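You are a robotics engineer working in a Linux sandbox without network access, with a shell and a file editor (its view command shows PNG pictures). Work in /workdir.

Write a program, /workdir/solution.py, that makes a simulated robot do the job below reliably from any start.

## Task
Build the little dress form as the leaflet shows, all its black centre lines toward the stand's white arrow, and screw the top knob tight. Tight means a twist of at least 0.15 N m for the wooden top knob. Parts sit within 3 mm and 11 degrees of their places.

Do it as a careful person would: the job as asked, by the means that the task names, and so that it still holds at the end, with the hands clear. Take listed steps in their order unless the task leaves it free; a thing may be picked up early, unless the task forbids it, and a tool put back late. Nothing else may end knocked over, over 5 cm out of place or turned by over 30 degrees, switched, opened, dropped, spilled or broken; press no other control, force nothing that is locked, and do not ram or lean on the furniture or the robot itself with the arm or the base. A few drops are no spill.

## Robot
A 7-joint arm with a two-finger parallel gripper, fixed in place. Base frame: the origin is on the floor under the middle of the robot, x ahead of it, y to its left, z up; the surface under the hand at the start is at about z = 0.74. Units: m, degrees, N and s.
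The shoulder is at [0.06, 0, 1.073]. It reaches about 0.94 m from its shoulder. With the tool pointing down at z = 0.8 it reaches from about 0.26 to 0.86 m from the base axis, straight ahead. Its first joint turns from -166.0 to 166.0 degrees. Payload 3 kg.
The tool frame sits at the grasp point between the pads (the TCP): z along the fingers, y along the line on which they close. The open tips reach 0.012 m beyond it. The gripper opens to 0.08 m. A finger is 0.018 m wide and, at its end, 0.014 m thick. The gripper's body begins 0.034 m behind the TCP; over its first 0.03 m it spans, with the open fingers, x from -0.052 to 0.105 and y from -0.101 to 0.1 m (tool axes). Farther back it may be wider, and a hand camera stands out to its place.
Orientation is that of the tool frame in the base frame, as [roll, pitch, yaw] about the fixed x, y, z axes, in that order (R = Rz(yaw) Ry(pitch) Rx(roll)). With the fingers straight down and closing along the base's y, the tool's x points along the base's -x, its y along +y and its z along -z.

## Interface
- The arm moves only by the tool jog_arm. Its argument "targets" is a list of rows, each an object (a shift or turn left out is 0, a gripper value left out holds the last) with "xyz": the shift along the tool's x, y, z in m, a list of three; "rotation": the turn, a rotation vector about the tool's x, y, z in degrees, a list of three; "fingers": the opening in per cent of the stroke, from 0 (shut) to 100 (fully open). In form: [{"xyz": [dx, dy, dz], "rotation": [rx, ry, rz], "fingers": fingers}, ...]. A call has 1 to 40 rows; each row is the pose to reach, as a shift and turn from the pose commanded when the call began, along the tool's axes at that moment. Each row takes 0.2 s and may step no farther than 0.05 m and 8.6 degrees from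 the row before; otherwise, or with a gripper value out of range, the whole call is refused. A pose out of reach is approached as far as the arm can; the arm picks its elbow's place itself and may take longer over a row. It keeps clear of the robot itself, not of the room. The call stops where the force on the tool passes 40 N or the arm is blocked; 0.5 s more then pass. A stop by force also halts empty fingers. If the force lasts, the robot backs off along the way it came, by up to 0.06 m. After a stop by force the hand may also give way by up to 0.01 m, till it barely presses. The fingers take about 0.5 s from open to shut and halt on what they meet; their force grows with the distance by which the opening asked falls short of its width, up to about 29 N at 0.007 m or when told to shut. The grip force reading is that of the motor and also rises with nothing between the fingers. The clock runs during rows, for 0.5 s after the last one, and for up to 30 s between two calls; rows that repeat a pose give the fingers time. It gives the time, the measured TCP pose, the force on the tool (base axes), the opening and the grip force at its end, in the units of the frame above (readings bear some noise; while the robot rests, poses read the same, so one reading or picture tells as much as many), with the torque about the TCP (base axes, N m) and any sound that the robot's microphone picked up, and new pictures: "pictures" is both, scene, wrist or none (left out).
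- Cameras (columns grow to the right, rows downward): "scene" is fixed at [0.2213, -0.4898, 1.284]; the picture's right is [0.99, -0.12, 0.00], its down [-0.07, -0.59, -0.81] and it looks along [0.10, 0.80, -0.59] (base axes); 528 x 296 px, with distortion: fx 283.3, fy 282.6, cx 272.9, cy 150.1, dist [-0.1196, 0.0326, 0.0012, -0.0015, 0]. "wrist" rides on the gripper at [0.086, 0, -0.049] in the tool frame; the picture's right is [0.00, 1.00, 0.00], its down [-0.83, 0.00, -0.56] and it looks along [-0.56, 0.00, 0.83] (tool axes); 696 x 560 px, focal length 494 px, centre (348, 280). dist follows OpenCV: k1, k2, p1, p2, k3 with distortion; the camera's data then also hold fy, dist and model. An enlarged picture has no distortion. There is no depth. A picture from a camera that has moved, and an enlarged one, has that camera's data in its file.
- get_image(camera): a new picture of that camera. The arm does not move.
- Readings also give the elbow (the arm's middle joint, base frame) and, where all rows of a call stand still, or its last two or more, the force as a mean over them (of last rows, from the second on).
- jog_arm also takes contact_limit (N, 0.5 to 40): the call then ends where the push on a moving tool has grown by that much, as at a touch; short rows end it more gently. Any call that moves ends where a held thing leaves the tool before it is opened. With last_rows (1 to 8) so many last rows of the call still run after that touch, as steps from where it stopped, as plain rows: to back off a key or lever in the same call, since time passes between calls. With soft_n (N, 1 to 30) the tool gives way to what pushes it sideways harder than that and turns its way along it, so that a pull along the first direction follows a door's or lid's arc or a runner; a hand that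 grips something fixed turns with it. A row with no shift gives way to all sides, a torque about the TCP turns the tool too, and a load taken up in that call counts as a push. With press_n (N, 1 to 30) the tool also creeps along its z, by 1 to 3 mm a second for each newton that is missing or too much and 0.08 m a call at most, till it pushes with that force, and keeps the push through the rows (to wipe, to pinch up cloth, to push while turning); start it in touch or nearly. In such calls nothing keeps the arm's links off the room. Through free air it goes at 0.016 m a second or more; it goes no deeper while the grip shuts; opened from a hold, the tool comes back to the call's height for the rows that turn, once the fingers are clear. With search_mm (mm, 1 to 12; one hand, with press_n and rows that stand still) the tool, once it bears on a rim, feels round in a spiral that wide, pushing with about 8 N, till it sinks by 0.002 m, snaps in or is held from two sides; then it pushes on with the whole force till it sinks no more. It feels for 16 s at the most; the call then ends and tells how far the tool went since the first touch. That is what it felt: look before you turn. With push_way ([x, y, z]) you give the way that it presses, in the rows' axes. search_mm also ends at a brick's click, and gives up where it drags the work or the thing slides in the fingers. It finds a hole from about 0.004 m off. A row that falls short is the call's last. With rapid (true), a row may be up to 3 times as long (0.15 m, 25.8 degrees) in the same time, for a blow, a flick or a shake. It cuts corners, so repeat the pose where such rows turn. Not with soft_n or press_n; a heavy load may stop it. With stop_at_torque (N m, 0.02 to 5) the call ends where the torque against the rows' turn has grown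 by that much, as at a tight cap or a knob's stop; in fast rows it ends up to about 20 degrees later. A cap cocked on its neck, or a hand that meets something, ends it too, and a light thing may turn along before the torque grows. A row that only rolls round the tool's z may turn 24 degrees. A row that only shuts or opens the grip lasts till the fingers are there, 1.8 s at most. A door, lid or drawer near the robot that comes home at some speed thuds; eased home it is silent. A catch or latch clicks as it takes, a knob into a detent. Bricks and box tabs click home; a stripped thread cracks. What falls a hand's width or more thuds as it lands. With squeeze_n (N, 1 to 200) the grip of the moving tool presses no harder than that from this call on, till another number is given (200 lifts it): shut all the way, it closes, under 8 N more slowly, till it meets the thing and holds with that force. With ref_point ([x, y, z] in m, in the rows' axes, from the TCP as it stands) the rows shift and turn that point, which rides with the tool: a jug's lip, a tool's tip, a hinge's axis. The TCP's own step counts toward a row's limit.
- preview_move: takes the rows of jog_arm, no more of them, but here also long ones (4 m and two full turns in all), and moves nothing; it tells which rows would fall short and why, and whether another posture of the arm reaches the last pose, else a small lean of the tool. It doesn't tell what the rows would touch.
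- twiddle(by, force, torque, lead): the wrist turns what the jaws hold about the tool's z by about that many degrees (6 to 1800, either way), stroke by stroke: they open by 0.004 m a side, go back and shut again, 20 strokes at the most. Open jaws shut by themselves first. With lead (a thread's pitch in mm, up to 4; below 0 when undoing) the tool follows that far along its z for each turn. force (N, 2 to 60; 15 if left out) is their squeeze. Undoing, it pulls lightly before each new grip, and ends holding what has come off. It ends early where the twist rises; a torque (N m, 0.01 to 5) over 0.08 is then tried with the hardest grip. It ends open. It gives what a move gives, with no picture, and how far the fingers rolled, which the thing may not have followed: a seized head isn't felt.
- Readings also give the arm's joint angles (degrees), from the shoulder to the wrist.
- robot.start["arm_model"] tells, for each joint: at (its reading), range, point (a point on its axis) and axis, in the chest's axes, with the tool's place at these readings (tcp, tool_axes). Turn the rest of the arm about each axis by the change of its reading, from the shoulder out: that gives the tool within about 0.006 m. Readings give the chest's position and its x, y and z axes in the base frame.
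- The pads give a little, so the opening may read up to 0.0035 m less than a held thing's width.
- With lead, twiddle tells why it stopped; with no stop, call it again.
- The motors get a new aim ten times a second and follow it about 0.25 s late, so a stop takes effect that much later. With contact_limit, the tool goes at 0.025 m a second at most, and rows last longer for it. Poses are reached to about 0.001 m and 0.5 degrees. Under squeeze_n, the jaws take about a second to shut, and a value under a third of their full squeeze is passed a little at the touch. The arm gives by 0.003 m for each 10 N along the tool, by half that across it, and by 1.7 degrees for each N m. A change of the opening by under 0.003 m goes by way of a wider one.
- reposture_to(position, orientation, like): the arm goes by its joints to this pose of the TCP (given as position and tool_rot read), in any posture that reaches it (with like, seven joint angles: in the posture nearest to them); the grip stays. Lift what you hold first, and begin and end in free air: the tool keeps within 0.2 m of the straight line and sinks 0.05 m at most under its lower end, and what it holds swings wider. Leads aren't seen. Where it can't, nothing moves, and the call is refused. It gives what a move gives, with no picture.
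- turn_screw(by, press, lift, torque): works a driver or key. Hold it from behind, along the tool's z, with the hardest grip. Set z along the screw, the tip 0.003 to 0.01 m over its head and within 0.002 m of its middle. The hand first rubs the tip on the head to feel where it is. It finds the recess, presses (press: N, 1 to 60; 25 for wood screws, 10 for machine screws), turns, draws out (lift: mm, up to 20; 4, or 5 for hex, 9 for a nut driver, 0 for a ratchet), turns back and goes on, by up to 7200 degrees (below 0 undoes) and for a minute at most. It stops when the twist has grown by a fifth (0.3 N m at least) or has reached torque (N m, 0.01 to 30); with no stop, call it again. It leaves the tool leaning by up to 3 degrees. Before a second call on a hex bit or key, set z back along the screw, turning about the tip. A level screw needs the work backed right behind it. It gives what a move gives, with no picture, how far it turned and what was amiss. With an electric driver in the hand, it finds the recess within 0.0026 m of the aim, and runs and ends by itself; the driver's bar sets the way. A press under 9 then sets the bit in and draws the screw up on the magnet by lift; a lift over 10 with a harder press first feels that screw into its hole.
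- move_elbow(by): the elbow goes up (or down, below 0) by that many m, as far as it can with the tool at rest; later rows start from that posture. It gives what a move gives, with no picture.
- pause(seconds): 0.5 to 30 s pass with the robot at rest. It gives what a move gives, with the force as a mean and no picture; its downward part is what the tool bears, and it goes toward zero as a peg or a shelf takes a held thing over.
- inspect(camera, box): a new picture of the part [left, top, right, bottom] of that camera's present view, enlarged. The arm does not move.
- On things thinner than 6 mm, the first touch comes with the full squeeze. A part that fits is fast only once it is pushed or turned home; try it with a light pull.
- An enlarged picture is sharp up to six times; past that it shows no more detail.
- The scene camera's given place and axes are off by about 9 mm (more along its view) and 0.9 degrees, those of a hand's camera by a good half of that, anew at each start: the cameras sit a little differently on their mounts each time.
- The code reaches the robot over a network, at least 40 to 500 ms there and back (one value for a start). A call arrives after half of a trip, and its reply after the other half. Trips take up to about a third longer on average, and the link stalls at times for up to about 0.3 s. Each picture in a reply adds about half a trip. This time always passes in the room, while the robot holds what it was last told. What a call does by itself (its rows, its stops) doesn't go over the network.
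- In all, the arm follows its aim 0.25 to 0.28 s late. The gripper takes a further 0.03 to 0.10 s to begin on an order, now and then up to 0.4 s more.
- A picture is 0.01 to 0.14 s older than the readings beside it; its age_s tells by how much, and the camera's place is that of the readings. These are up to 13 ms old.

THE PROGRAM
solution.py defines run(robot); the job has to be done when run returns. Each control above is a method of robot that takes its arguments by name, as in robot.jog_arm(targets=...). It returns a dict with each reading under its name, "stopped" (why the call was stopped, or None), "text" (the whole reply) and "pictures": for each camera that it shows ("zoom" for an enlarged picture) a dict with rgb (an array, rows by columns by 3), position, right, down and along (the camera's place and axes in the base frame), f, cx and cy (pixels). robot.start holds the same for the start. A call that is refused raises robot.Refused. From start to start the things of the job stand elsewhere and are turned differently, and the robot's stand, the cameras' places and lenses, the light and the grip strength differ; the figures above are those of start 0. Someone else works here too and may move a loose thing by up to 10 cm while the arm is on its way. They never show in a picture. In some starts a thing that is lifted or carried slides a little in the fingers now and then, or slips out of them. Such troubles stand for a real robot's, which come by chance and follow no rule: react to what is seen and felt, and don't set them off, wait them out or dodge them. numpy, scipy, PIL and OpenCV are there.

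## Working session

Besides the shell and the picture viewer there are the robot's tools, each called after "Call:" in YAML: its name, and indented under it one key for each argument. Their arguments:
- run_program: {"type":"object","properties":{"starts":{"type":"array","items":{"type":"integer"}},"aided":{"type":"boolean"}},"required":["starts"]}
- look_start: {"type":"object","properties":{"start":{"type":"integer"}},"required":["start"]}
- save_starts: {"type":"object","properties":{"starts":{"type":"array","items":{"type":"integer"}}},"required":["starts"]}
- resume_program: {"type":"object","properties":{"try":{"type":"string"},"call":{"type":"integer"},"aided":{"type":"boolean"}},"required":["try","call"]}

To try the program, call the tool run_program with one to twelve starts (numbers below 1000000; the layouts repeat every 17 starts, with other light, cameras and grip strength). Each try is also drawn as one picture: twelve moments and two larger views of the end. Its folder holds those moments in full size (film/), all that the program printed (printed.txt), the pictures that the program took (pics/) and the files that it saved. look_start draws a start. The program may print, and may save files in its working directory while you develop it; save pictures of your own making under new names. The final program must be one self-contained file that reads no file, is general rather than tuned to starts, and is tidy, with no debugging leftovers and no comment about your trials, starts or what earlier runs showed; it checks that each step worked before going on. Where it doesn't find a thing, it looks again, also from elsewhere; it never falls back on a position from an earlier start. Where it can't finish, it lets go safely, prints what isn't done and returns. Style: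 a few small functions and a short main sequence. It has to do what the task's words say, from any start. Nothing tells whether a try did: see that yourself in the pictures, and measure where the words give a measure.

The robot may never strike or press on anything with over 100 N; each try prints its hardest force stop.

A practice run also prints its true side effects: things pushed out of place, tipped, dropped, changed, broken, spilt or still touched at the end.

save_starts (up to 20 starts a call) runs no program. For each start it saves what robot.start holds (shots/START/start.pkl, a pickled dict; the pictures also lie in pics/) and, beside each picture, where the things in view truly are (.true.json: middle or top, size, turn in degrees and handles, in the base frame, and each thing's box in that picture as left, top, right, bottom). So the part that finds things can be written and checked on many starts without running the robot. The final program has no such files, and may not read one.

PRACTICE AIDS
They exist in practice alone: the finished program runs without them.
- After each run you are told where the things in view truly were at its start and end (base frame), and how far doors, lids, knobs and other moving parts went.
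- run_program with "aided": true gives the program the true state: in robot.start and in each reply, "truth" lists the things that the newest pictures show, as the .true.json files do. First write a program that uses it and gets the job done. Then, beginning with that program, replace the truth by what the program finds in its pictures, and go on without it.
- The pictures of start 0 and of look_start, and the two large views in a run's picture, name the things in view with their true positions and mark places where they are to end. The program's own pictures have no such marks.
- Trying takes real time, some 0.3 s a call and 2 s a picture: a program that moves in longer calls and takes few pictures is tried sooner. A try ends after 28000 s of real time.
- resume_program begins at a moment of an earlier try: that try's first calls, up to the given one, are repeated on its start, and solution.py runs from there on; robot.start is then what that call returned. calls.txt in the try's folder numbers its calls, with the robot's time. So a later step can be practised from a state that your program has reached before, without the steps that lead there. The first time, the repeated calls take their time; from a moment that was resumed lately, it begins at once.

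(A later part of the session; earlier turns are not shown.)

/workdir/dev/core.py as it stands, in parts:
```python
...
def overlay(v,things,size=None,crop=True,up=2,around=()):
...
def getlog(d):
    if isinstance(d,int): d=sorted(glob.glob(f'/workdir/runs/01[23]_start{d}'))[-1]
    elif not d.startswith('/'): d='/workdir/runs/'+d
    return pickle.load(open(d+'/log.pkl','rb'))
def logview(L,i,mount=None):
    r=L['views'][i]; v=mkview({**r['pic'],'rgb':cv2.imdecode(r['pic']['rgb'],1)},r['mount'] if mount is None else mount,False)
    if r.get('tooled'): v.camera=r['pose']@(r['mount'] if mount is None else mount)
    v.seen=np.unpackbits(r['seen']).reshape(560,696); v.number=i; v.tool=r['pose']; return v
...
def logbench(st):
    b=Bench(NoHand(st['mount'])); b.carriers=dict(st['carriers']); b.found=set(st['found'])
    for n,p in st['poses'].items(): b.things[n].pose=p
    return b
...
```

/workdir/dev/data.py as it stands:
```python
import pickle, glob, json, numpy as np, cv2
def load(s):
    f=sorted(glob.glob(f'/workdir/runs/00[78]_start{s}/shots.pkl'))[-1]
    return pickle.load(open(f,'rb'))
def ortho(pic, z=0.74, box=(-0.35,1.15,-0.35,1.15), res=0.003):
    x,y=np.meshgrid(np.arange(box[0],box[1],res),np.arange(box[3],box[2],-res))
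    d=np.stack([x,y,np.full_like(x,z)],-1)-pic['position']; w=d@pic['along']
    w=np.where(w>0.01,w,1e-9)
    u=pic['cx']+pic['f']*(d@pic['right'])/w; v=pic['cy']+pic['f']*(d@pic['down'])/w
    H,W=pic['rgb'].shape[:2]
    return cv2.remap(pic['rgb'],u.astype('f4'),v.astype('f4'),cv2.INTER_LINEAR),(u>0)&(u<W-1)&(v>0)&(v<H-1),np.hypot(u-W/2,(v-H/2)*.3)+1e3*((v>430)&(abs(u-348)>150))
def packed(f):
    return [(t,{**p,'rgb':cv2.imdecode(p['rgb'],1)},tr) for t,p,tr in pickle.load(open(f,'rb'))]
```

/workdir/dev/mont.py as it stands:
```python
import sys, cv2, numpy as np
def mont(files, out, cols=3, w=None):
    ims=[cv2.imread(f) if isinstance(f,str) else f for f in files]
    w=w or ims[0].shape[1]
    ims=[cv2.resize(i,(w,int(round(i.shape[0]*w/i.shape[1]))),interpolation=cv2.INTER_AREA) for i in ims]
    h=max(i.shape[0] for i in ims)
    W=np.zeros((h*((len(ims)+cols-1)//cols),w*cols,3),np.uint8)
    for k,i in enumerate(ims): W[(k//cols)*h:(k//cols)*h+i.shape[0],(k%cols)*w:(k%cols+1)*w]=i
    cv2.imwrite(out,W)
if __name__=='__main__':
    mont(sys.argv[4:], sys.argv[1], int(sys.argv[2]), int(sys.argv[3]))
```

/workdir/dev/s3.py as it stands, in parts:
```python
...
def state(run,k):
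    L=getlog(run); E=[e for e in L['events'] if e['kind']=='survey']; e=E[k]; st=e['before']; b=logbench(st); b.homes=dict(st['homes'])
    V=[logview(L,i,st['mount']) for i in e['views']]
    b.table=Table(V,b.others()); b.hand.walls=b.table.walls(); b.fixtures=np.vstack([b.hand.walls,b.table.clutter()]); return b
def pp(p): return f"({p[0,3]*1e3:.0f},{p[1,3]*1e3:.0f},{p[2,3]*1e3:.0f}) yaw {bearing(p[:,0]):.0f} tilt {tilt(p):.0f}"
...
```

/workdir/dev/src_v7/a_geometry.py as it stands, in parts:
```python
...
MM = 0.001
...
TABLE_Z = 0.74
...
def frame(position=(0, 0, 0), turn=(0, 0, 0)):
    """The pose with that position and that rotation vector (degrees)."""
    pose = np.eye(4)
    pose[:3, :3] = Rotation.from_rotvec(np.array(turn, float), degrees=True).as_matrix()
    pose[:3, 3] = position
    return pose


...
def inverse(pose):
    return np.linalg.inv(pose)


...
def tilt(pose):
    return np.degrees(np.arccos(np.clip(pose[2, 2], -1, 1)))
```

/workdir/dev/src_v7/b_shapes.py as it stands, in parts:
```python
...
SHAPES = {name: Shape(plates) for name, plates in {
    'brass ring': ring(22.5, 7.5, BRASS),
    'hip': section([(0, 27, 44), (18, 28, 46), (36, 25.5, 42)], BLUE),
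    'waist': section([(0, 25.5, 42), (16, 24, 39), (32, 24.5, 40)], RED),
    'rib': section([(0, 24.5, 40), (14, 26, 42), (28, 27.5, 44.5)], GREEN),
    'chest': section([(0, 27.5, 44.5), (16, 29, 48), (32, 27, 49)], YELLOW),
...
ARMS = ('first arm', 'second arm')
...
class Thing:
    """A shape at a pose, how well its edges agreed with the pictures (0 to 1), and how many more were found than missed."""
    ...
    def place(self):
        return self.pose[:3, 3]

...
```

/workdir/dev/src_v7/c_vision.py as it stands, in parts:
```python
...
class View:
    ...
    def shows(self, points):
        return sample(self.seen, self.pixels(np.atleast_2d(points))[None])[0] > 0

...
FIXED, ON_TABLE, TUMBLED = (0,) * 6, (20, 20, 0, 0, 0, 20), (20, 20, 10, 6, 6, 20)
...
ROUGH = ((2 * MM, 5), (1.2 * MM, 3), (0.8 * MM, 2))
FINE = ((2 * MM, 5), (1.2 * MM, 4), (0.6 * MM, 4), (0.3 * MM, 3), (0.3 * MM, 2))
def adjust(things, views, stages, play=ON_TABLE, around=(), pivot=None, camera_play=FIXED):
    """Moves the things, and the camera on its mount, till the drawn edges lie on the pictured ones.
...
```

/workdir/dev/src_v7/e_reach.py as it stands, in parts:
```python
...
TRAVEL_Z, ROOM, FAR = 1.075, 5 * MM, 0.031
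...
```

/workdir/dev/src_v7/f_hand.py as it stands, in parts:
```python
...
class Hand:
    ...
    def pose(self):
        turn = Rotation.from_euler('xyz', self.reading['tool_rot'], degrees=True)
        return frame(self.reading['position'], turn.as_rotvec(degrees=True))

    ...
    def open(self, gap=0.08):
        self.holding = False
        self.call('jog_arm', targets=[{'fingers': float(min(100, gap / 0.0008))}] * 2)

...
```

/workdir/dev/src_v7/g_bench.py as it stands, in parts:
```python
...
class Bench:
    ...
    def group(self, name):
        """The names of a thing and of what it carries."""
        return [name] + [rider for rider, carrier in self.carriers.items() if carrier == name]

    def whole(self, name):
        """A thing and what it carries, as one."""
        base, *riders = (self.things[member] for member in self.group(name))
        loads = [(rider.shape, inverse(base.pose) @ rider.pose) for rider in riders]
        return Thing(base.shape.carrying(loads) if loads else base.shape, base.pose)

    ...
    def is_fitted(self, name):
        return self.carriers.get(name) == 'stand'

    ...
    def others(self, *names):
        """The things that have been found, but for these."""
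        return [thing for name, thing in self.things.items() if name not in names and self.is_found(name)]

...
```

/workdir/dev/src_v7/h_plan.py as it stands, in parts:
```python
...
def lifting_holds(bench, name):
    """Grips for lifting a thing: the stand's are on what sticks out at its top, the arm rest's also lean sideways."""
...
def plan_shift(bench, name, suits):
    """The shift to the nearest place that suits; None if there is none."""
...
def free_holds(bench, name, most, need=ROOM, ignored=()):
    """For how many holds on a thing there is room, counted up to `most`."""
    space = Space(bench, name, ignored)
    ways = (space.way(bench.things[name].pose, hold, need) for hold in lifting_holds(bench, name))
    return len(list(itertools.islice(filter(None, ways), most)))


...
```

```bash
cd /workdir; cat > dev/v1.py <<'E'
exec(open('/workdir/dev/core.py').read())
ims=[]
for run,k in (('051_start188',153),('051_start192',133),('051_start200',121)):
    L=getlog(run); e=L['events'][k]; b=logbench(e['before']); t=b.whole(e['name']); t.pose=e['pose']
    V=[logview(L,i) for i in e['views']]
    V=[v for v in V if v.shows([t.middle]).all()]
    V=sorted(V,key=lambda v:np.linalg.norm(v.camera[:3,3]-t.middle))[:4]
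    print(run,[v.number for v in V], [x for x in L['views'][V[0].number]['truth'] if x['name']=='padded arm'])
    ims+=[overlay(v,[t],420,around=b.others(*b.group(e['name']))) for v in V]+[np.zeros((420,420,3),'u1')]*(4-len(V))
mont(ims,'m.png',4)
E
python3 dev/v1.py
```

```text
051_start188 [126, 127, 121] [{'name': 'padded arm', 'centre': [0.748, 0.031, 0.748], 'size': [0.044, 0.024, 0.142], 'yaw': -147.0, 'tilt': 88, 'foot_top_z': [0.728, 0.768]}, {'name': 'padded arm', 'centre': [0.534, 0.376, 0.884], 'size': [0.044, 0.024, 0.142], 'yaw': 41.0, 'tilt': 2, 'foot_top_z': [0.813, 0.956]}]
051_start192 [126, 127, 121] [{'name': 'padded arm', 'centre': [0.775, 0.174, 0.759], 'size': [0.044, 0.024, 0.142], 'yaw': -71.0, 'tilt': 88, 'foot_top_z': [0.732, 0.787]}, {'name': 'padded arm', 'centre': [0.478, 0.425, 0.884], 'size': [0.044, 0.024, 0.142], 'yaw': -109.0, 'tilt': 2, 'foot_top_z': [0.813, 0.956]}]
051_start200 [96, 95, 92] [{'name': 'padded arm', 'centre': [0.656, 0.436, 0.836], 'size': [0.044, 0.024, 0.142], 'yaw': -26.0, 'tilt': 11, 'foot_top_z': [0.762, 0.909]}, {'name': 'padded arm', 'centre': [0.522, 0.48, 0.884], 'size': [0.044, 0.024, 0.142], 'yaw': -67.0, 'tilt': 2, 'foot_top_z': [0.813, 0.956]}]
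```

View /workdir/m.png

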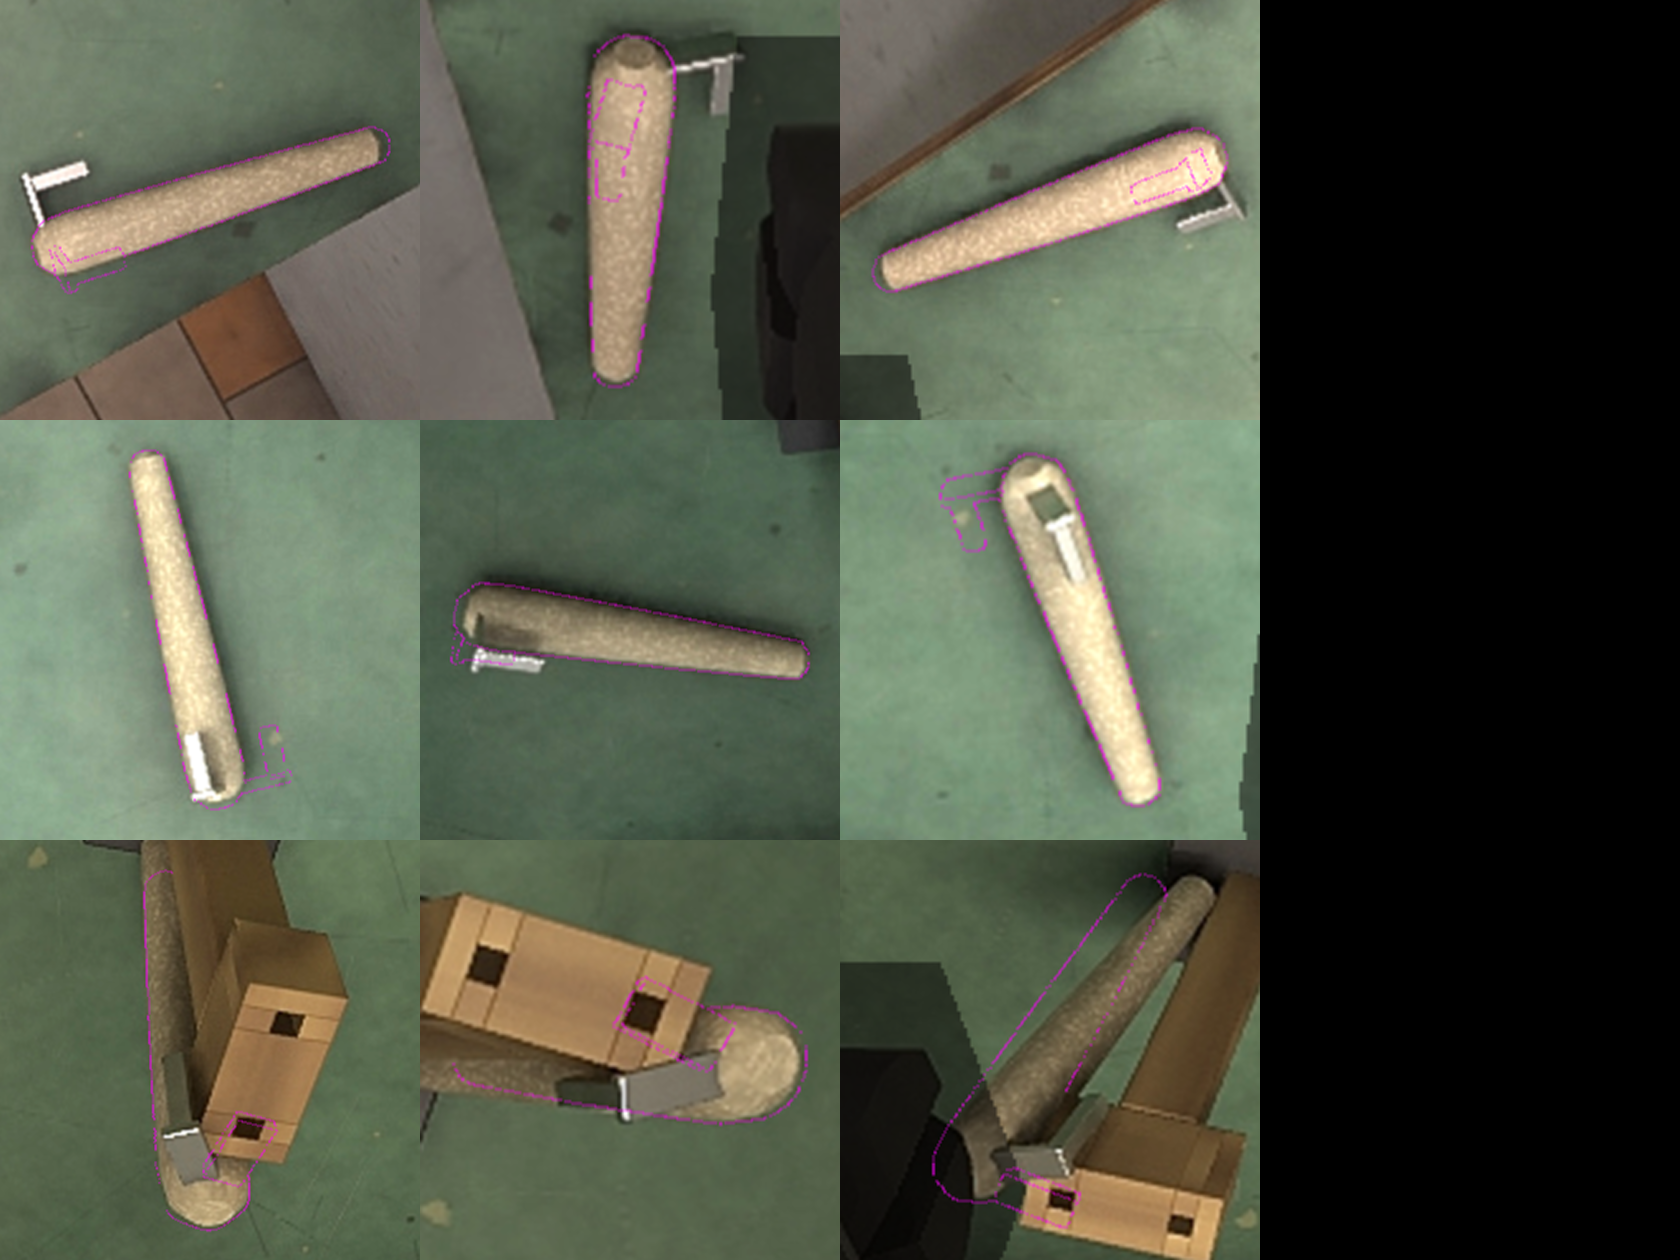

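```bash
cd /workdir; cat > dev/v2.py <<'E'
exec(open('/workdir/dev/core.py').read())
def job(a):
    run,k=a
    L=getlog(run); e=L['events'][k]; b=logbench(e['before']); n=e['name']; pose=e['pose']
    V=[logview(L,i) for i in e['views']]; out=f'{run} {k} {len(V)}\n'
    ax=frame([26*MM,0,0])
    for r in range(0,360,20):
        p=pose@ax@frame(turn=[0,0,r])@inverse(ax); t=Thing(SHAPES[n],p)
        if p[2,3]<TABLE_Z-2*MM: continue
        t0=time.time(); adjust([t],V,ROUGH[-1:],FIXED,b.others(n)); a0=(t.agreement,t.evidence)
        u=Thing(SHAPES[n],p); adjust([u],V,FINE,TUMBLED,b.others(n))
        out+=f'  roll {r} z {p[2,3]*1e3:.0f} fixed {a0[0]:.3f} {a0[1]:.0f} fine {u.agreement:.3f} {u.evidence:.0f} z {u.place[2]*1e3:.0f} {time.time()-t0:.1f}s\n'
    return out
with Pool(2) as p:
    for o in p.map(job,[('051_start188',153),('051_start192',133),('051_start200',109)]): print(o)
E
python3 dev/v2.py; grep -n "def best_facing" -A22 src/*.py | cut -d- -f3- | head -60
```

```text
051_start188 153 9
  roll 0 z 778 fixed 0.618 172 fine 0.605 156 z 779 0.2s
  roll 20 z 779 fixed 0.618 172 fine 0.580 132 z 780 0.2s
  roll 40 z 776 fixed 0.630 182 fine 0.602 156 z 779 0.2s
  roll 60 z 771 fixed 0.621 173 fine 0.604 155 z 774 0.2s
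  roll 80 z 764 fixed 0.632 188 fine 0.648 203 z 765 0.2s
  roll 100 z 755 fixed 0.684 240 fine 0.693 247 z 757 0.2s
  roll 120 z 746 fixed 0.701 257 fine 0.718 273 z 748 0.2s
  roll 140 z 738 fixed 0.665 217 fine 0.666 214 z 743 0.2s
  roll 260 z 741 fixed 0.603 161 fine 0.601 159 z 740 0.2s
  roll 280 z 750 fixed 0.600 160 fine 0.614 171 z 748 0.2s
  roll 300 z 759 fixed 0.606 165 fine 0.608 167 z 758 0.1s
  roll 320 z 767 fixed 0.608 164 fine 0.594 147 z 766 0.1s
  roll 340 z 774 fixed 0.610 165 fine 0.592 145 z 774 0.2s

051_start192 133 9
  roll 0 z 750 fixed 0.641 196 fine 0.645 196 z 746 0.2s
  roll 20 z 759 fixed 0.610 172 fine 0.638 196 z 753 0.2s
  roll 40 z 767 fixed 0.598 160 fine 0.594 153 z 761 0.2s
  roll 60 z 774 fixed 0.593 153 fine 0.580 140 z 770 0.2s
  roll 80 z 779 fixed 0.595 148 fine 0.569 123 z 775 0.2s
  roll 100 z 780 fixed 0.618 178 fine 0.587 139 z 778 0.2s
  roll 120 z 779 fixed 0.693 244 fine 0.600 154 z 778 0.2s
  roll 140 z 774 fixed 0.615 168 fine 0.597 146 z 776 0.2s
  roll 160 z 767 fixed 0.607 168 fine 0.602 159 z 770 0.2s
  roll 180 z 759 fixed 0.600 161 fine 0.626 184 z 762 0.2s
  roll 200 z 750 fixed 0.571 136 fine 0.594 159 z 754 0.2s
  roll 220 z 741 fixed 0.578 146 fine 0.581 149 z 745 0.2s
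  roll 340 z 741 fixed 0.648 195 fine 0.618 161 z 738 0.2s

051_start200 109 7
  roll 0 z 743 fixed 0.537 102 fine 0.568 140 z 754 0.2s
  roll 20 z 752 fixed 0.589 160 fine 0.639 217 z 759 0.2s
  roll 40 z 761 fixed 0.627 195 fine 0.618 183 z 765 0.2s
  roll 60 z 768 fixed 0.602 166 fine 0.547 110 z 772 0.2s
  roll 80 z 773 fixed 0.572 134 fine 0.516 72 z 777 0.2s
  roll 100 z 775 fixed 0.545 105 fine 0.499 56 z 777 0.2s
  roll 120 z 774 fixed 0.538 103 fine 0.495 54 z 774 0.1s
  roll 140 z 770 fixed 0.531 96 fine 0.502 62 z 769 0.2s
  roll 160 z 764 fixed 0.536 103 fine 0.523 87 z 762 0.2s
  roll 180 z 756 fixed 0.539 105 fine 0.546 111 z 754 0.2s
  roll 200 z 747 fixed 0.554 117 fine 0.560 122 z 745 0.2s
  roll 220 z 738 fixed 0.597 148 fine 0.562 109 z 737 0.2s

src/d_table.py:142:def best_facing(thing, facings, views, stages, play=ON_TABLE, around=(), pivot=None):
    """The thing adjusted to the views, in the best of the turns in which it looks alike; in doubt, in the given one.

    The turns are compared once more at the very same place, where only the markings tell them apart.
    """
    front = thing.pose[:3, 0]
    for stages, play in [(stages, play), (stages[-1:], FIXED)][:len(facings)]:
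        turns = [Thing(thing.shape, thing.pose @ frame(turn=[0, 0, facing])) for facing in facings]
        for turn in turns:
            adjust([turn], views, stages, play, around, pivot)
        thing = max(turns, key=lambda turn: turn.evidence + 15 * (turn.pose[:3, 0] @ front > 0.8))
    return thing
```

```bash
cd /workdir; for s in 198 199; do echo "=== $s"; grep -n "slipped" runs/051_start$s/printed.txt;  n=$(grep -n "arm: it slipped" runs/051_start$s/printed.txt | head -1 | cut -d: -f1); tail -n +$n runs/051_start$s/printed.txt | grep -E "STRAY|truth|FIT|SHIFT|arm: |confirm (first|second) arm.* ok|#[0-9]+ t=" | cut -c1-200 | head -34; done; cat dev/x_slip2.py
```

```text
=== 198
64:waist: it slipped out of the fingers
237:second arm: it slipped out of the fingers
second arm: it slipped out of the fingers
STRAY second arm False (747.7,261.2,900.0) yaw -19.3 tilt 2.2 mid [768. 254. 847.]
   truth [0.495, 0.443, 0.756] 88
   truth [0.441, 0.312, 0.884] 2
STRAY second arm False (747.7,261.2,900.0) yaw -19.3 tilt 2.2 mid [768. 254. 847.]
   truth [0.495, 0.443, 0.756] 88
   truth [0.441, 0.312, 0.884] 2
STRAY second arm True (422.8,450.9,757.9) yaw 56.7 tilt 87.7 mid [479. 442. 751.]
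   truth [0.495, 0.443, 0.756] 88
   truth [0.441, 0.312, 0.884] 2
second arm: there is no room to take hold of it
  e147 #693 confirm second arm v[123, 124, 125] ok 0.53 (423.0,451.0,757.9) yaw 56.8 tilt 87.7 step [ 0.1 -0.  -0.2] [-0.  -0.1  0. ] | err [ -9.  -14.3] dz -17.1 dyaw -177.2 ttilt 88
second arm: there is no room to take hold of it
  e152 #721 confirm second arm v[132, 133, 134] ok 0.53 (423.1,451.1,757.9) yaw 56.4 tilt 87.7 step [ 0.  -0.  -0.1] [ 0.1  0.3 -0. ] | err [ -9.  -14.7] dz -17.1 dyaw -177.6 ttilt 88
second arm: there is no room to take hold of it
=== 199
49:rib: it slipped out of the fingers
113:shoulder: it slipped out of the fingers
178:first arm: it slipped out of the fingers
240:second arm: it slipped out of the fingers
261:second arm: it slipped out of the fingers
282:second arm: it slipped out of the fingers
first arm: it slipped out of the fingers
  e100 #463 confirm first arm v[73, 74, 75] ok 0.75 (531.7,460.0,900.0) yaw -81.2 tilt 2.4 step [ 0.3 -0.1 -0. ] [0.1 0.2 0.2] | err [-0.1  0.3] dz -0.0 dyaw -0.2 ttilt 3
STRAY second arm True (281.2,398.2,745.7) yaw 6.7 tilt 87.8 mid [311. 349. 751.]
   truth [0.534, 0.446, 0.835] 3
   truth [0.305, 0.336, 0.748] 88
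FIT first arm lean 15 heading -180 need 0.008 slide 0
  e105 #479 confirm first arm v[79] ok 0.64 (531.8,460.2,900.0) yaw -81.1 tilt 2.3 step [-0.1  0.   0. ] [-0.1 -0.   0.1] | err [-0.1  0.4] dz 0.0 dyaw -0.1 ttilt 3
    #487 t=1381 jog_arm {'contact_limit': 4} p=[535.6, 435.0, 885.7] F=[0.1, -0.4, -0.2] M=[-0.02, -0.03, 0.02] gap=0.04 j7=-73.9  stop=
    #489 t=1383 jog_arm {} p=[535.6, 435.0, 885.7] F=[1.0, -0.2, 0.8] M=[0.0, 0.0, 0.01] gap=0.0235 j7=-73.5  stop=
  e106 #495 confirm first arm v[80] ok 0.66 (308.2,480.8,993.3) yaw -120.0 tilt 0.4 step [-0.  -0.   0.6] [ 0.  0. -0.] | err [-0.4 -0.2] dz 0.3 dyaw -0.0 ttilt 1
    #498 t=1400 jog_arm {'contact_limit': 3} p=[294.9, 458.6, 944.0] F=[0.7, -1.0, 0.5] M=[0.01, 0.02, 0.0] gap=0.0235 j7=4.7  stop=stopped in row 1: contact
    #499 t=1405 jog_arm {'press_n': 4} p=[295.2, 458.8, 936.5] F=[-0.6, 2.1, 3.7] M=[0.07, -0.07, 0.01] gap=0.0235 j7=4.5  stop=
  e109 #511 confirm first arm v[81, 82, 83] ok 0.62 (307.6,480.5,949.0) yaw -120.1 tilt 2.0 step [ 0.5 -0.3  0. ] [-0.1 -0.2 -0.1] | err [-0.7 -0.8] dz 0.0 dyaw -0.1 ttilt 2
SHIFT arm rest (529.3,477.0,740.0) yaw 98.5 tilt 0.0 -> (529.3,477.0,740.0) yaw 118.5 tilt 0.0 lift 0.012 lean 0
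    #523 t=1453 jog_arm {'contact_limit': 4} p=[527.7, 476.9, 896.5] F=[-0.2, -1.3, -0.4] M=[0.01, -0.01, 0.01] gap=0.0402 j7=-58.8  stop=
    #525 t=1455 jog_arm {} p=[530.1, 477.2, 893.3] F=[0.8, 1.5, 0.9] M=[-0.03, 0.08, -0.04] gap=0.0237 j7=-59.4  stop=
    #527 t=1458 jog_arm {'contact_limit': 4} p=[529.1, 476.0, 895.8] F=[-0.8, -0.7, -4.2] M=[0.01, 0.01, 0.08] gap=0.0237 j7=-77.0  stop=
    #528 t=1461 jog_arm {'contact_limit': 4} p=[528.5, 476.3, 893.5] F=[-0.6, -0.7, -2.7] M=[0.02, -0.02, -0.03] gap=0.0237 j7=-77.0  stop=stopped in row 10: contact
  e113 #550 confirm second arm v[89, 90, 91] ok 0.74 (281.3,398.4,745.7) yaw 6.7 tilt 87.8 step [0.1 0.  0.3] [-0.   0.1 -0. ] | err [ 0.3 -0.2] dz -15.3 dyaw -0.3 ttilt 88
SHIFTED (529.2,475.3,740.0) yaw 118.5 tilt 0.0
SHIFT second arm (281.1,398.4,745.7) yaw 6.8 tilt 87.8 -> (220.2,382.7,745.7) yaw 51.8 tilt 87.8 lift 0.012 lean 88
  e116 #554 confirm second arm v[92] ok 0.56 (281.4,397.1,745.7) yaw 6.8 tilt 87.8 step [ 0.2  0.  -1.3] [ 0.  -0.1  0. ] | err [ 0.6 -1.4] dz -15.3 dyaw -0.2 ttilt 88
    #557 t=1543 jog_arm {'contact_limit': 4} p=[314.5, 325.4, 756.8] F=[-0.6, 0.6, 0.3] M=[-0.04, 0.01, -0.01] gap=0.0356 j7=-46.5  stop=
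    #559 t=1545 jog_arm {} p=[315.5, 325.4, 753.4] F=[-0.3, 0.0, 0.0] M=[-0.04, 0.0, 0.0] gap=0.0187 j7=-46.5  stop=
    #561 t=1549 jog_arm {'contact_limit': 4} p=[295.5, 356.6, 756.2] F=[-0.7, 1.0, -1.1] M=[0.02, -0.01, 0.0] gap=0.0187 j7=-75.0  stop=
    #562 t=1552 jog_arm {'contact_limit': 4} p=[295.5, 356.4, 753.3] F=[-0.4, -0.3, 1.3] M=[0.01, 0.05, 0.0] gap=0.0187 j7=-75.0  stop=stopped in row 10: contact
  e119 #587 confirm second arm v[97, 98, 99] ok 0.75 (218.9,384.4,745.7) yaw 51.6 tilt 87.8 step [0.5 0.2 2. ] [-0.1  0.2 -0. ] | err [0.1 1. ] dz -15.3 dyaw -0.4 ttilt 88
SHIFTED (219.1,384.2,745.7) yaw 51.7 tilt 87.8
FIT second arm lean 43 heading -252 need 0.005 slide 0 RIGHT -45 -> 43 (537.4,460.4,920.0) yaw -61.3 tilt 0.0
  e122 #592 confirm second arm v[100] ok 0.58 (219.9,383.2,745.7) yaw 51.7 tilt 87.8 step [-0.3 -0.1 -1.2] [ 0. -0.  0.] | err [ 1.1 -0.1] dz -15.3 dyaw -0.3 ttilt 88
    #595 t=1634 jog_arm {'contact_limit': 4} p=[227.2, 397.1, 758.3] F=[0.5, 0.4, -0.1] M=[-0.02, -0.02, -0.02] gap=0.0576 j7=-14.0  stop=
    #597 t=1637 jog_arm {} p=[226.9, 398.0, 758.9] F=[-1.3, -0.4, 8.0] M=[-0.14, 0.1, -0.05] gap=0.0391 j7=-14.3  stop=
    #598 t=1639 jog_arm {} p=[226.8, 396.3, 783.0] F=[0.1, 1.2, 0.1] M=[-0.04, 0.02, -0.04] gap=0.0 j7=-16.1  stop=stopped in row 3: the held thing left the tool
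second arm: it slipped out of the fingers

_SLIP, _DUE = {}, [None]
_deliver0, _call1, _run1 = deliver, Hand.call, _run0
def deliver(bench, name, fitting, held):
    _DUE[0] = _SLIP.pop(name, None)
    try: _deliver0(bench, name, fitting, held)
    finally: _DUE[0] = None
def _slipcall(self, control, **a):
    if _DUE[0] is not None and self.holding and control == 'jog_arm' and list(a) == ['targets'] and 'xyz' in a['targets'][0]:
        rows = a['targets']
        if _DUE[0] < len(rows) or len(rows) < 3 and self.pose[2, 3] > 1.0:
            k = min(_DUE[0], len(rows) - 1); _DUE[0] = None; print('FORCED SLIP')
            _call1(self, control, targets=[{**r, 'fingers': min(100, self.gap / 0.0008 + 12)} if i >= k else r for i, r in enumerate(rows[:k + 3])])
            return _call1(self, control, targets=[{'fingers': 0}])
        _DUE[0] -= len(rows)
    return _call1(self, control, **a)
Hand.call = _slipcall
def _run0(robot):
    rng = np.random.default_rng(int(abs(robot.start['position'][0]) * 1e5 + abs(robot.start['pictures']['wrist']['f']) * 100))
    for group in ((*SLABS, 'neck'), ('knob', 'steel ring', *ARMS, *ARMS)):
        _SLIP[str(rng.choice(group))] = int(rng.integers(5, 24))
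    print('SLIPS', _SLIP)
    _run1(robot)
```

```bash
cd /workdir; cat > dev/v3.py <<'E'
import sys; sys.argv=sys.argv[:1]
exec(open('/workdir/dev/s3.py').read())
b=state('051_start198',-1); n=[a for a in ARMS if not b.is_fitted(a)][0]; print(n,pp(b.things[n].pose),b.things[n].middle,'stand',pp(b.things['stand'].pose),'rest',pp(b.things['arm rest'].pose),b.found)
print(len(lifting_holds(b,n)),free_holds(b,n,99),[free_holds(b,n,99,ROOM,b.group(o)) for o in ('stand','arm rest')])
print('stand holds',len(lifting_holds(b,'stand')),free_holds(b,'stand',99)); s=plan_shift(b,'stand',lambda l:True); print(s and pp(s.place))
L=getlog('051_start198'); e=[e for e in L['events'] if e['kind']=='survey'][-1]; V=[logview(L,i) for i in e['views']]; t=b.things[n]
V=sorted([v for v in V if v.shows([t.middle]).all()],key=lambda v:np.linalg.norm(v.camera[:3,3]-t.middle))[:3]
ims=[overlay(v,[t,b.whole('stand')],500) for v in V]
L=getlog('051_start199')
for e in [e for e in L['events'] if e['kind']=='confirm' and e['name'] in ARMS and len(e['views'])==1 and tilt(e['pose'])>30][:3]:
    ims.append(overlay(logview(L,e['views'][0]),[Thing(SHAPES[e['name']],e['pose'])],500))
mont(ims,'m.png',3)
E
python3 dev/v3.py
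```

```text
second arm (423,451,758) yaw 57 tilt 88 [0.47917951 0.44163194 0.75127713] stand (477,357,740) yaw 142 tilt 0 rest (732,267,740) yaw 161 tilt 0 {'second arm', 'ring rest', 'stand', 'arm rest'}
90 0 [0, 0]
stand holds 312 99
(447,331,740) yaw 142 tilt 0
```

View /workdir/m.png

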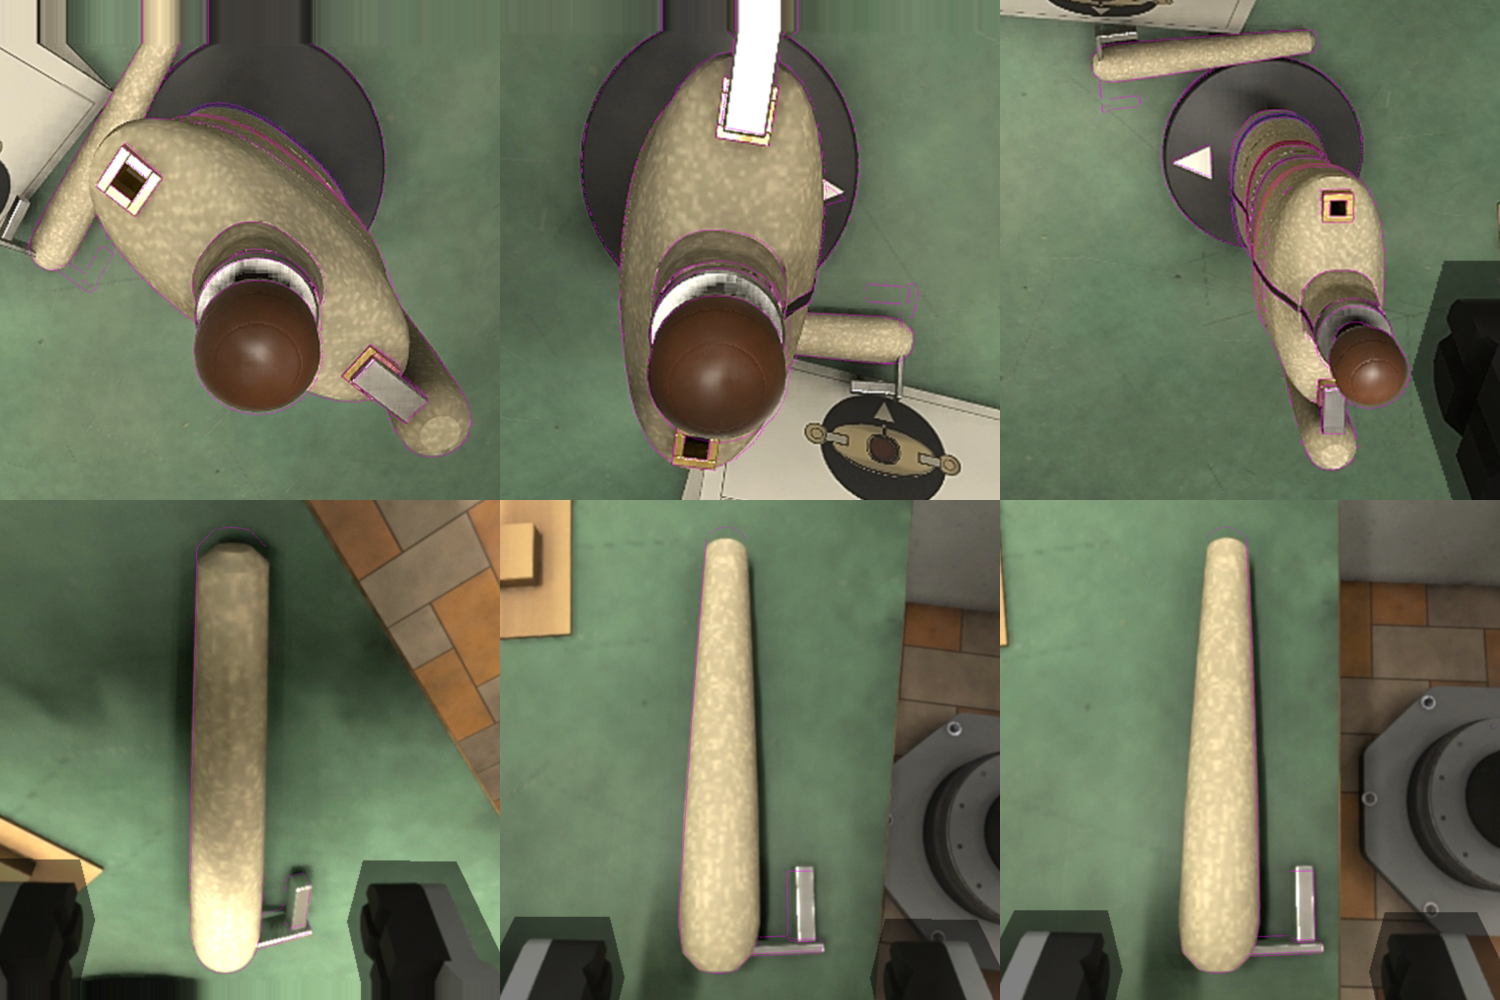

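```bash
cd /workdir; for f in runs/*/printed.txt; do grep -A9 -E "^FIT (first|second) arm .*RIGHT" $f | grep -E "RIGHT|jog_arm \{\} |arm: " | sed -e 's/FIT //; s/heading.*RIGHT/RIGHT/; s/ M=\[[^]]*\]//; s/ j7=[-0-9.]*//; s/ t=[0-9]* jog_arm {}//; s/  */ /g' | cut -c1-120 | head -12 | sed "s|^|$(basename $(dirname $f)) |"; done | grep -v "^051_start1\(88\|92\)" | tail -70
```

```text
044_start132 first arm lean 47 RIGHT -40 -> 47 (666.8,451.7,920.0) yaw -35.7 tilt 0.0
044_start132  #227 p=[505.7, 231.8, 757.4] F=[0.0, 0.4, -0.1] gap=0.0419 stop=
044_start132  #246 p=[688.4, 429.1, 1187.7] F=[-0.8, -0.1, 0.9] gap=0.0001 stop=
044_start132 first arm: it had fallen over and has been turned
044_start134 first arm lean 48 RIGHT -40 -> 48 (735.6,325.7,920.0) yaw 112.3 tilt 0.0
044_start134  #201 p=[285.0, 540.8, 755.9] F=[-0.3, -0.3, -0.3] gap=0.0423 stop=
044_start134  #219 p=[718.3, 351.1, 1190.2] F=[0.0, 0.1, 0.7] gap=0.0 stop=
044_start134 first arm: it had fallen over and has been turned
044_start136 first arm lean 47 RIGHT -40 -> 47 (700.4,237.6,920.0) yaw 132.2 tilt 0.0
044_start136  #204 p=[213.9, 574.4, 756.5] F=[-0.7, 0.1, 0.0] gap=0.0417 stop=
044_start139 first arm lean 48 RIGHT -40 -> 48 (705.7,261.7,920.0) yaw 152.8 tilt 0.0
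044_start139  #190 p=[148.9, 555.5, 756.5] F=[-0.3, -0.6, 0.0] gap=0.0419 stop=
044_start139  #192 p=[375.9, 512.1, 1191.6] F=[1.7, -1.6, 0.4] gap=0.0 thud stop=stopped in row 12: the held thing left the tool
044_start139 first arm: it slipped out of the fingers
047_start161 second arm lean 43 RIGHT -45 -> 43 (798.8,225.9,920.0) yaw -55.9 tilt 0.0
047_start161  #1091 p=[750.7, 17.4, 757.0] F=[-0.4, -0.2, -0.2] gap=0.0 stop=
047_start161 second arm: the fingers closed to 0 mm, not 39
047_start161 second arm lean 63 RIGHT -25 -> 63 (798.8,225.8,920.0) yaw -56.0 tilt 0.0
047_start161  #1145 p=[799.2, 39.2, 757.0] F=[-0.7, 0.5, 0.4] gap=0.0421 stop=
047_start161  #1166 p=[810.6, 197.8, 1191.0] F=[-0.1, 0.5, -0.4] gap=0.0002 stop=
047_start161 second arm: it had fallen over and has been turned
047_start163 second arm lean 43 RIGHT -45 -> 43 (796.9,286.1,920.0) yaw -62.8 tilt 0.0
047_start163  #824 p=[507.7, 380.9, 758.4] F=[0.0, -0.4, 0.5] gap=0.0417 stop=
047_start163  #827 p=[765.9, 286.4, 1188.2] F=[0.5, -0.8, -1.2] gap=0.0001 thud, thud stop=stopped in row 11: the held thing left the
047_start163 second arm: it slipped out of the fingers
047_start163 second arm lean 48 RIGHT -40 -> 48 (786.8,318.7,920.0) yaw 98.3 tilt 0.0
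047_start163  #977 p=[562.6, 249.1, 756.4] F=[0.0, 0.1, 0.9] gap=0.042 stop=
047_start163  #990 p=[777.0, 348.2, 1192.8] F=[0.0, 0.3, 0.1] gap=0.0001 stop=
047_start163 second arm: it had fallen over and has been turned
047_start166 second arm lean 43 RIGHT -45 -> 43 (659.7,471.8,920.0) yaw 143.9 tilt 0.0
047_start166  #835 p=[337.9, 494.8, 757.3] F=[-0.1, 0.4, -0.4] gap=0.0419 stop=
047_start166  #853 p=[639.3, 479.0, 1191.1] F=[0.8, -1.1, -0.6] gap=0.0 stop=
047_start166 second arm: it had fallen over and has been turned
051_start191 second arm lean -61 RIGHT 27 -> -61 (499.8,535.1,920.0) yaw -166.3 tilt 0.0
051_start191  #581 p=[370.3, 490.5, 755.6] F=[-0.3, -0.3, -0.3] gap=0.042 stop=
051_start191  #604 p=[458.3, 519.6, 1191.5] F=[-0.3, 0.2, -0.4] gap=0.0 stop=
051_start191 second arm: it had fallen over and has been turned
051_start195 second arm lean -61 RIGHT 27 -> -61 (799.2,223.7,920.0) yaw -55.2 tilt 0.0
051_start195  #791 p=[624.9, 120.5, 755.8] F=[-0.9, -0.9, 0.4] gap=0.0424 stop=
051_start195  #809 p=[810.4, 195.6, 1190.4] F=[-0.1, -1.0, 0.5] gap=0.0 stop=
051_start195 second arm: it had fallen over and has been turned
051_start199 second arm lean 43 RIGHT -45 -> 43 (537.4,460.4,920.0) yaw -61.3 tilt 0.0
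051_start199  #597 p=[226.9, 398.0, 758.9] F=[-1.3, -0.4, 8.0] gap=0.0391 stop=
051_start199  #598 p=[226.8, 396.3, 783.0] F=[0.1, 1.2, 0.1] gap=0.0 stop=stopped in row 3: the held thing left the tool
051_start199 second arm: it slipped out of the fingers
051_start199 second arm lean 43 RIGHT -45 -> 43 (537.2,460.1,920.0) yaw -61.5 tilt 0.0
051_start199  #649 p=[217.4, 391.5, 759.6] F=[-1.6, -0.6, 7.0] gap=0.0387 stop=
051_start199  #650 p=[218.2, 390.8, 781.5] F=[-0.3, 0.2, 0.7] gap=0.0 stop=stopped in row 3: the held thing left the tool
051_start199 second arm: it slipped out of the fingers
051_start199 second arm lean 43 RIGHT -45 -> 43 (537.2,460.0,920.0) yaw -61.6 tilt 0.0
051_start199  #701 p=[207.9, 384.9, 757.6] F=[-0.2, -0.7, -1.0] gap=0.0424 stop=
051_start199  #702 p=[200.2, 379.3, 932.5] F=[0.2, 0.6, 0.1] gap=0.017 thud, thud, thud, thud stop=stopped in row 9: the held thing l
051_start199 second arm: it slipped out of the fingers
051_start200 second arm lean 48 RIGHT -40 -> 48 (661.7,448.0,920.0) yaw -55.3 tilt 0.0
051_start200  #599 p=[639.8, 270.3, 757.2] F=[-0.3, 0.3, 0.8] gap=0.042 stop=
051_start200  #618 p=[670.3, 416.9, 1190.9] F=[0.2, 0.0, 0.5] gap=0.0 stop=
051_start200 second arm: it had fallen over and has been turned
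051_start203 second arm lean 43 RIGHT -45 -> 43 (634.3,229.2,920.0) yaw 108.5 tilt 0.0
051_start203  #599 p=[499.5, 35.8, 756.6] F=[0.7, -1.2, -0.5] gap=0.0417 stop=
051_start203  #600 p=[509.4, 35.1, 917.9] F=[-0.3, -0.4, 2.7] gap=0.0001 stop=stopped in row 8: the held thing left the tool
051_start203 second arm: it slipped out of the fingers
051_start203 second arm lean 43 RIGHT -45 -> 43 (645.0,197.0,920.0) yaw -71.8 tilt 0.0
051_start203  #652 p=[510.4, 21.9, 756.4] F=[0.4, -0.2, 0.2] gap=0.0 stop=
051_start203 second arm: the fingers closed to 0 mm, not 42
051_start203 second arm lean 43 RIGHT -45 -> 43 (645.0,196.9,920.0) yaw -71.7 tilt 0.0
051_start203  #698 p=[505.8, 64.4, 757.0] F=[0.2, 0.0, 0.1] gap=0.0 stop=
051_start203 second arm: the fingers closed to 0 mm, not 42
051_start203 second arm lean 42 RIGHT -45 -> 42 (645.0,197.0,920.0) yaw -71.5 tilt 0.0
051_start203  #756 p=[491.0, 165.8, 756.7] F=[-0.4, 0.2, 0.0] gap=0.042 stop=
```

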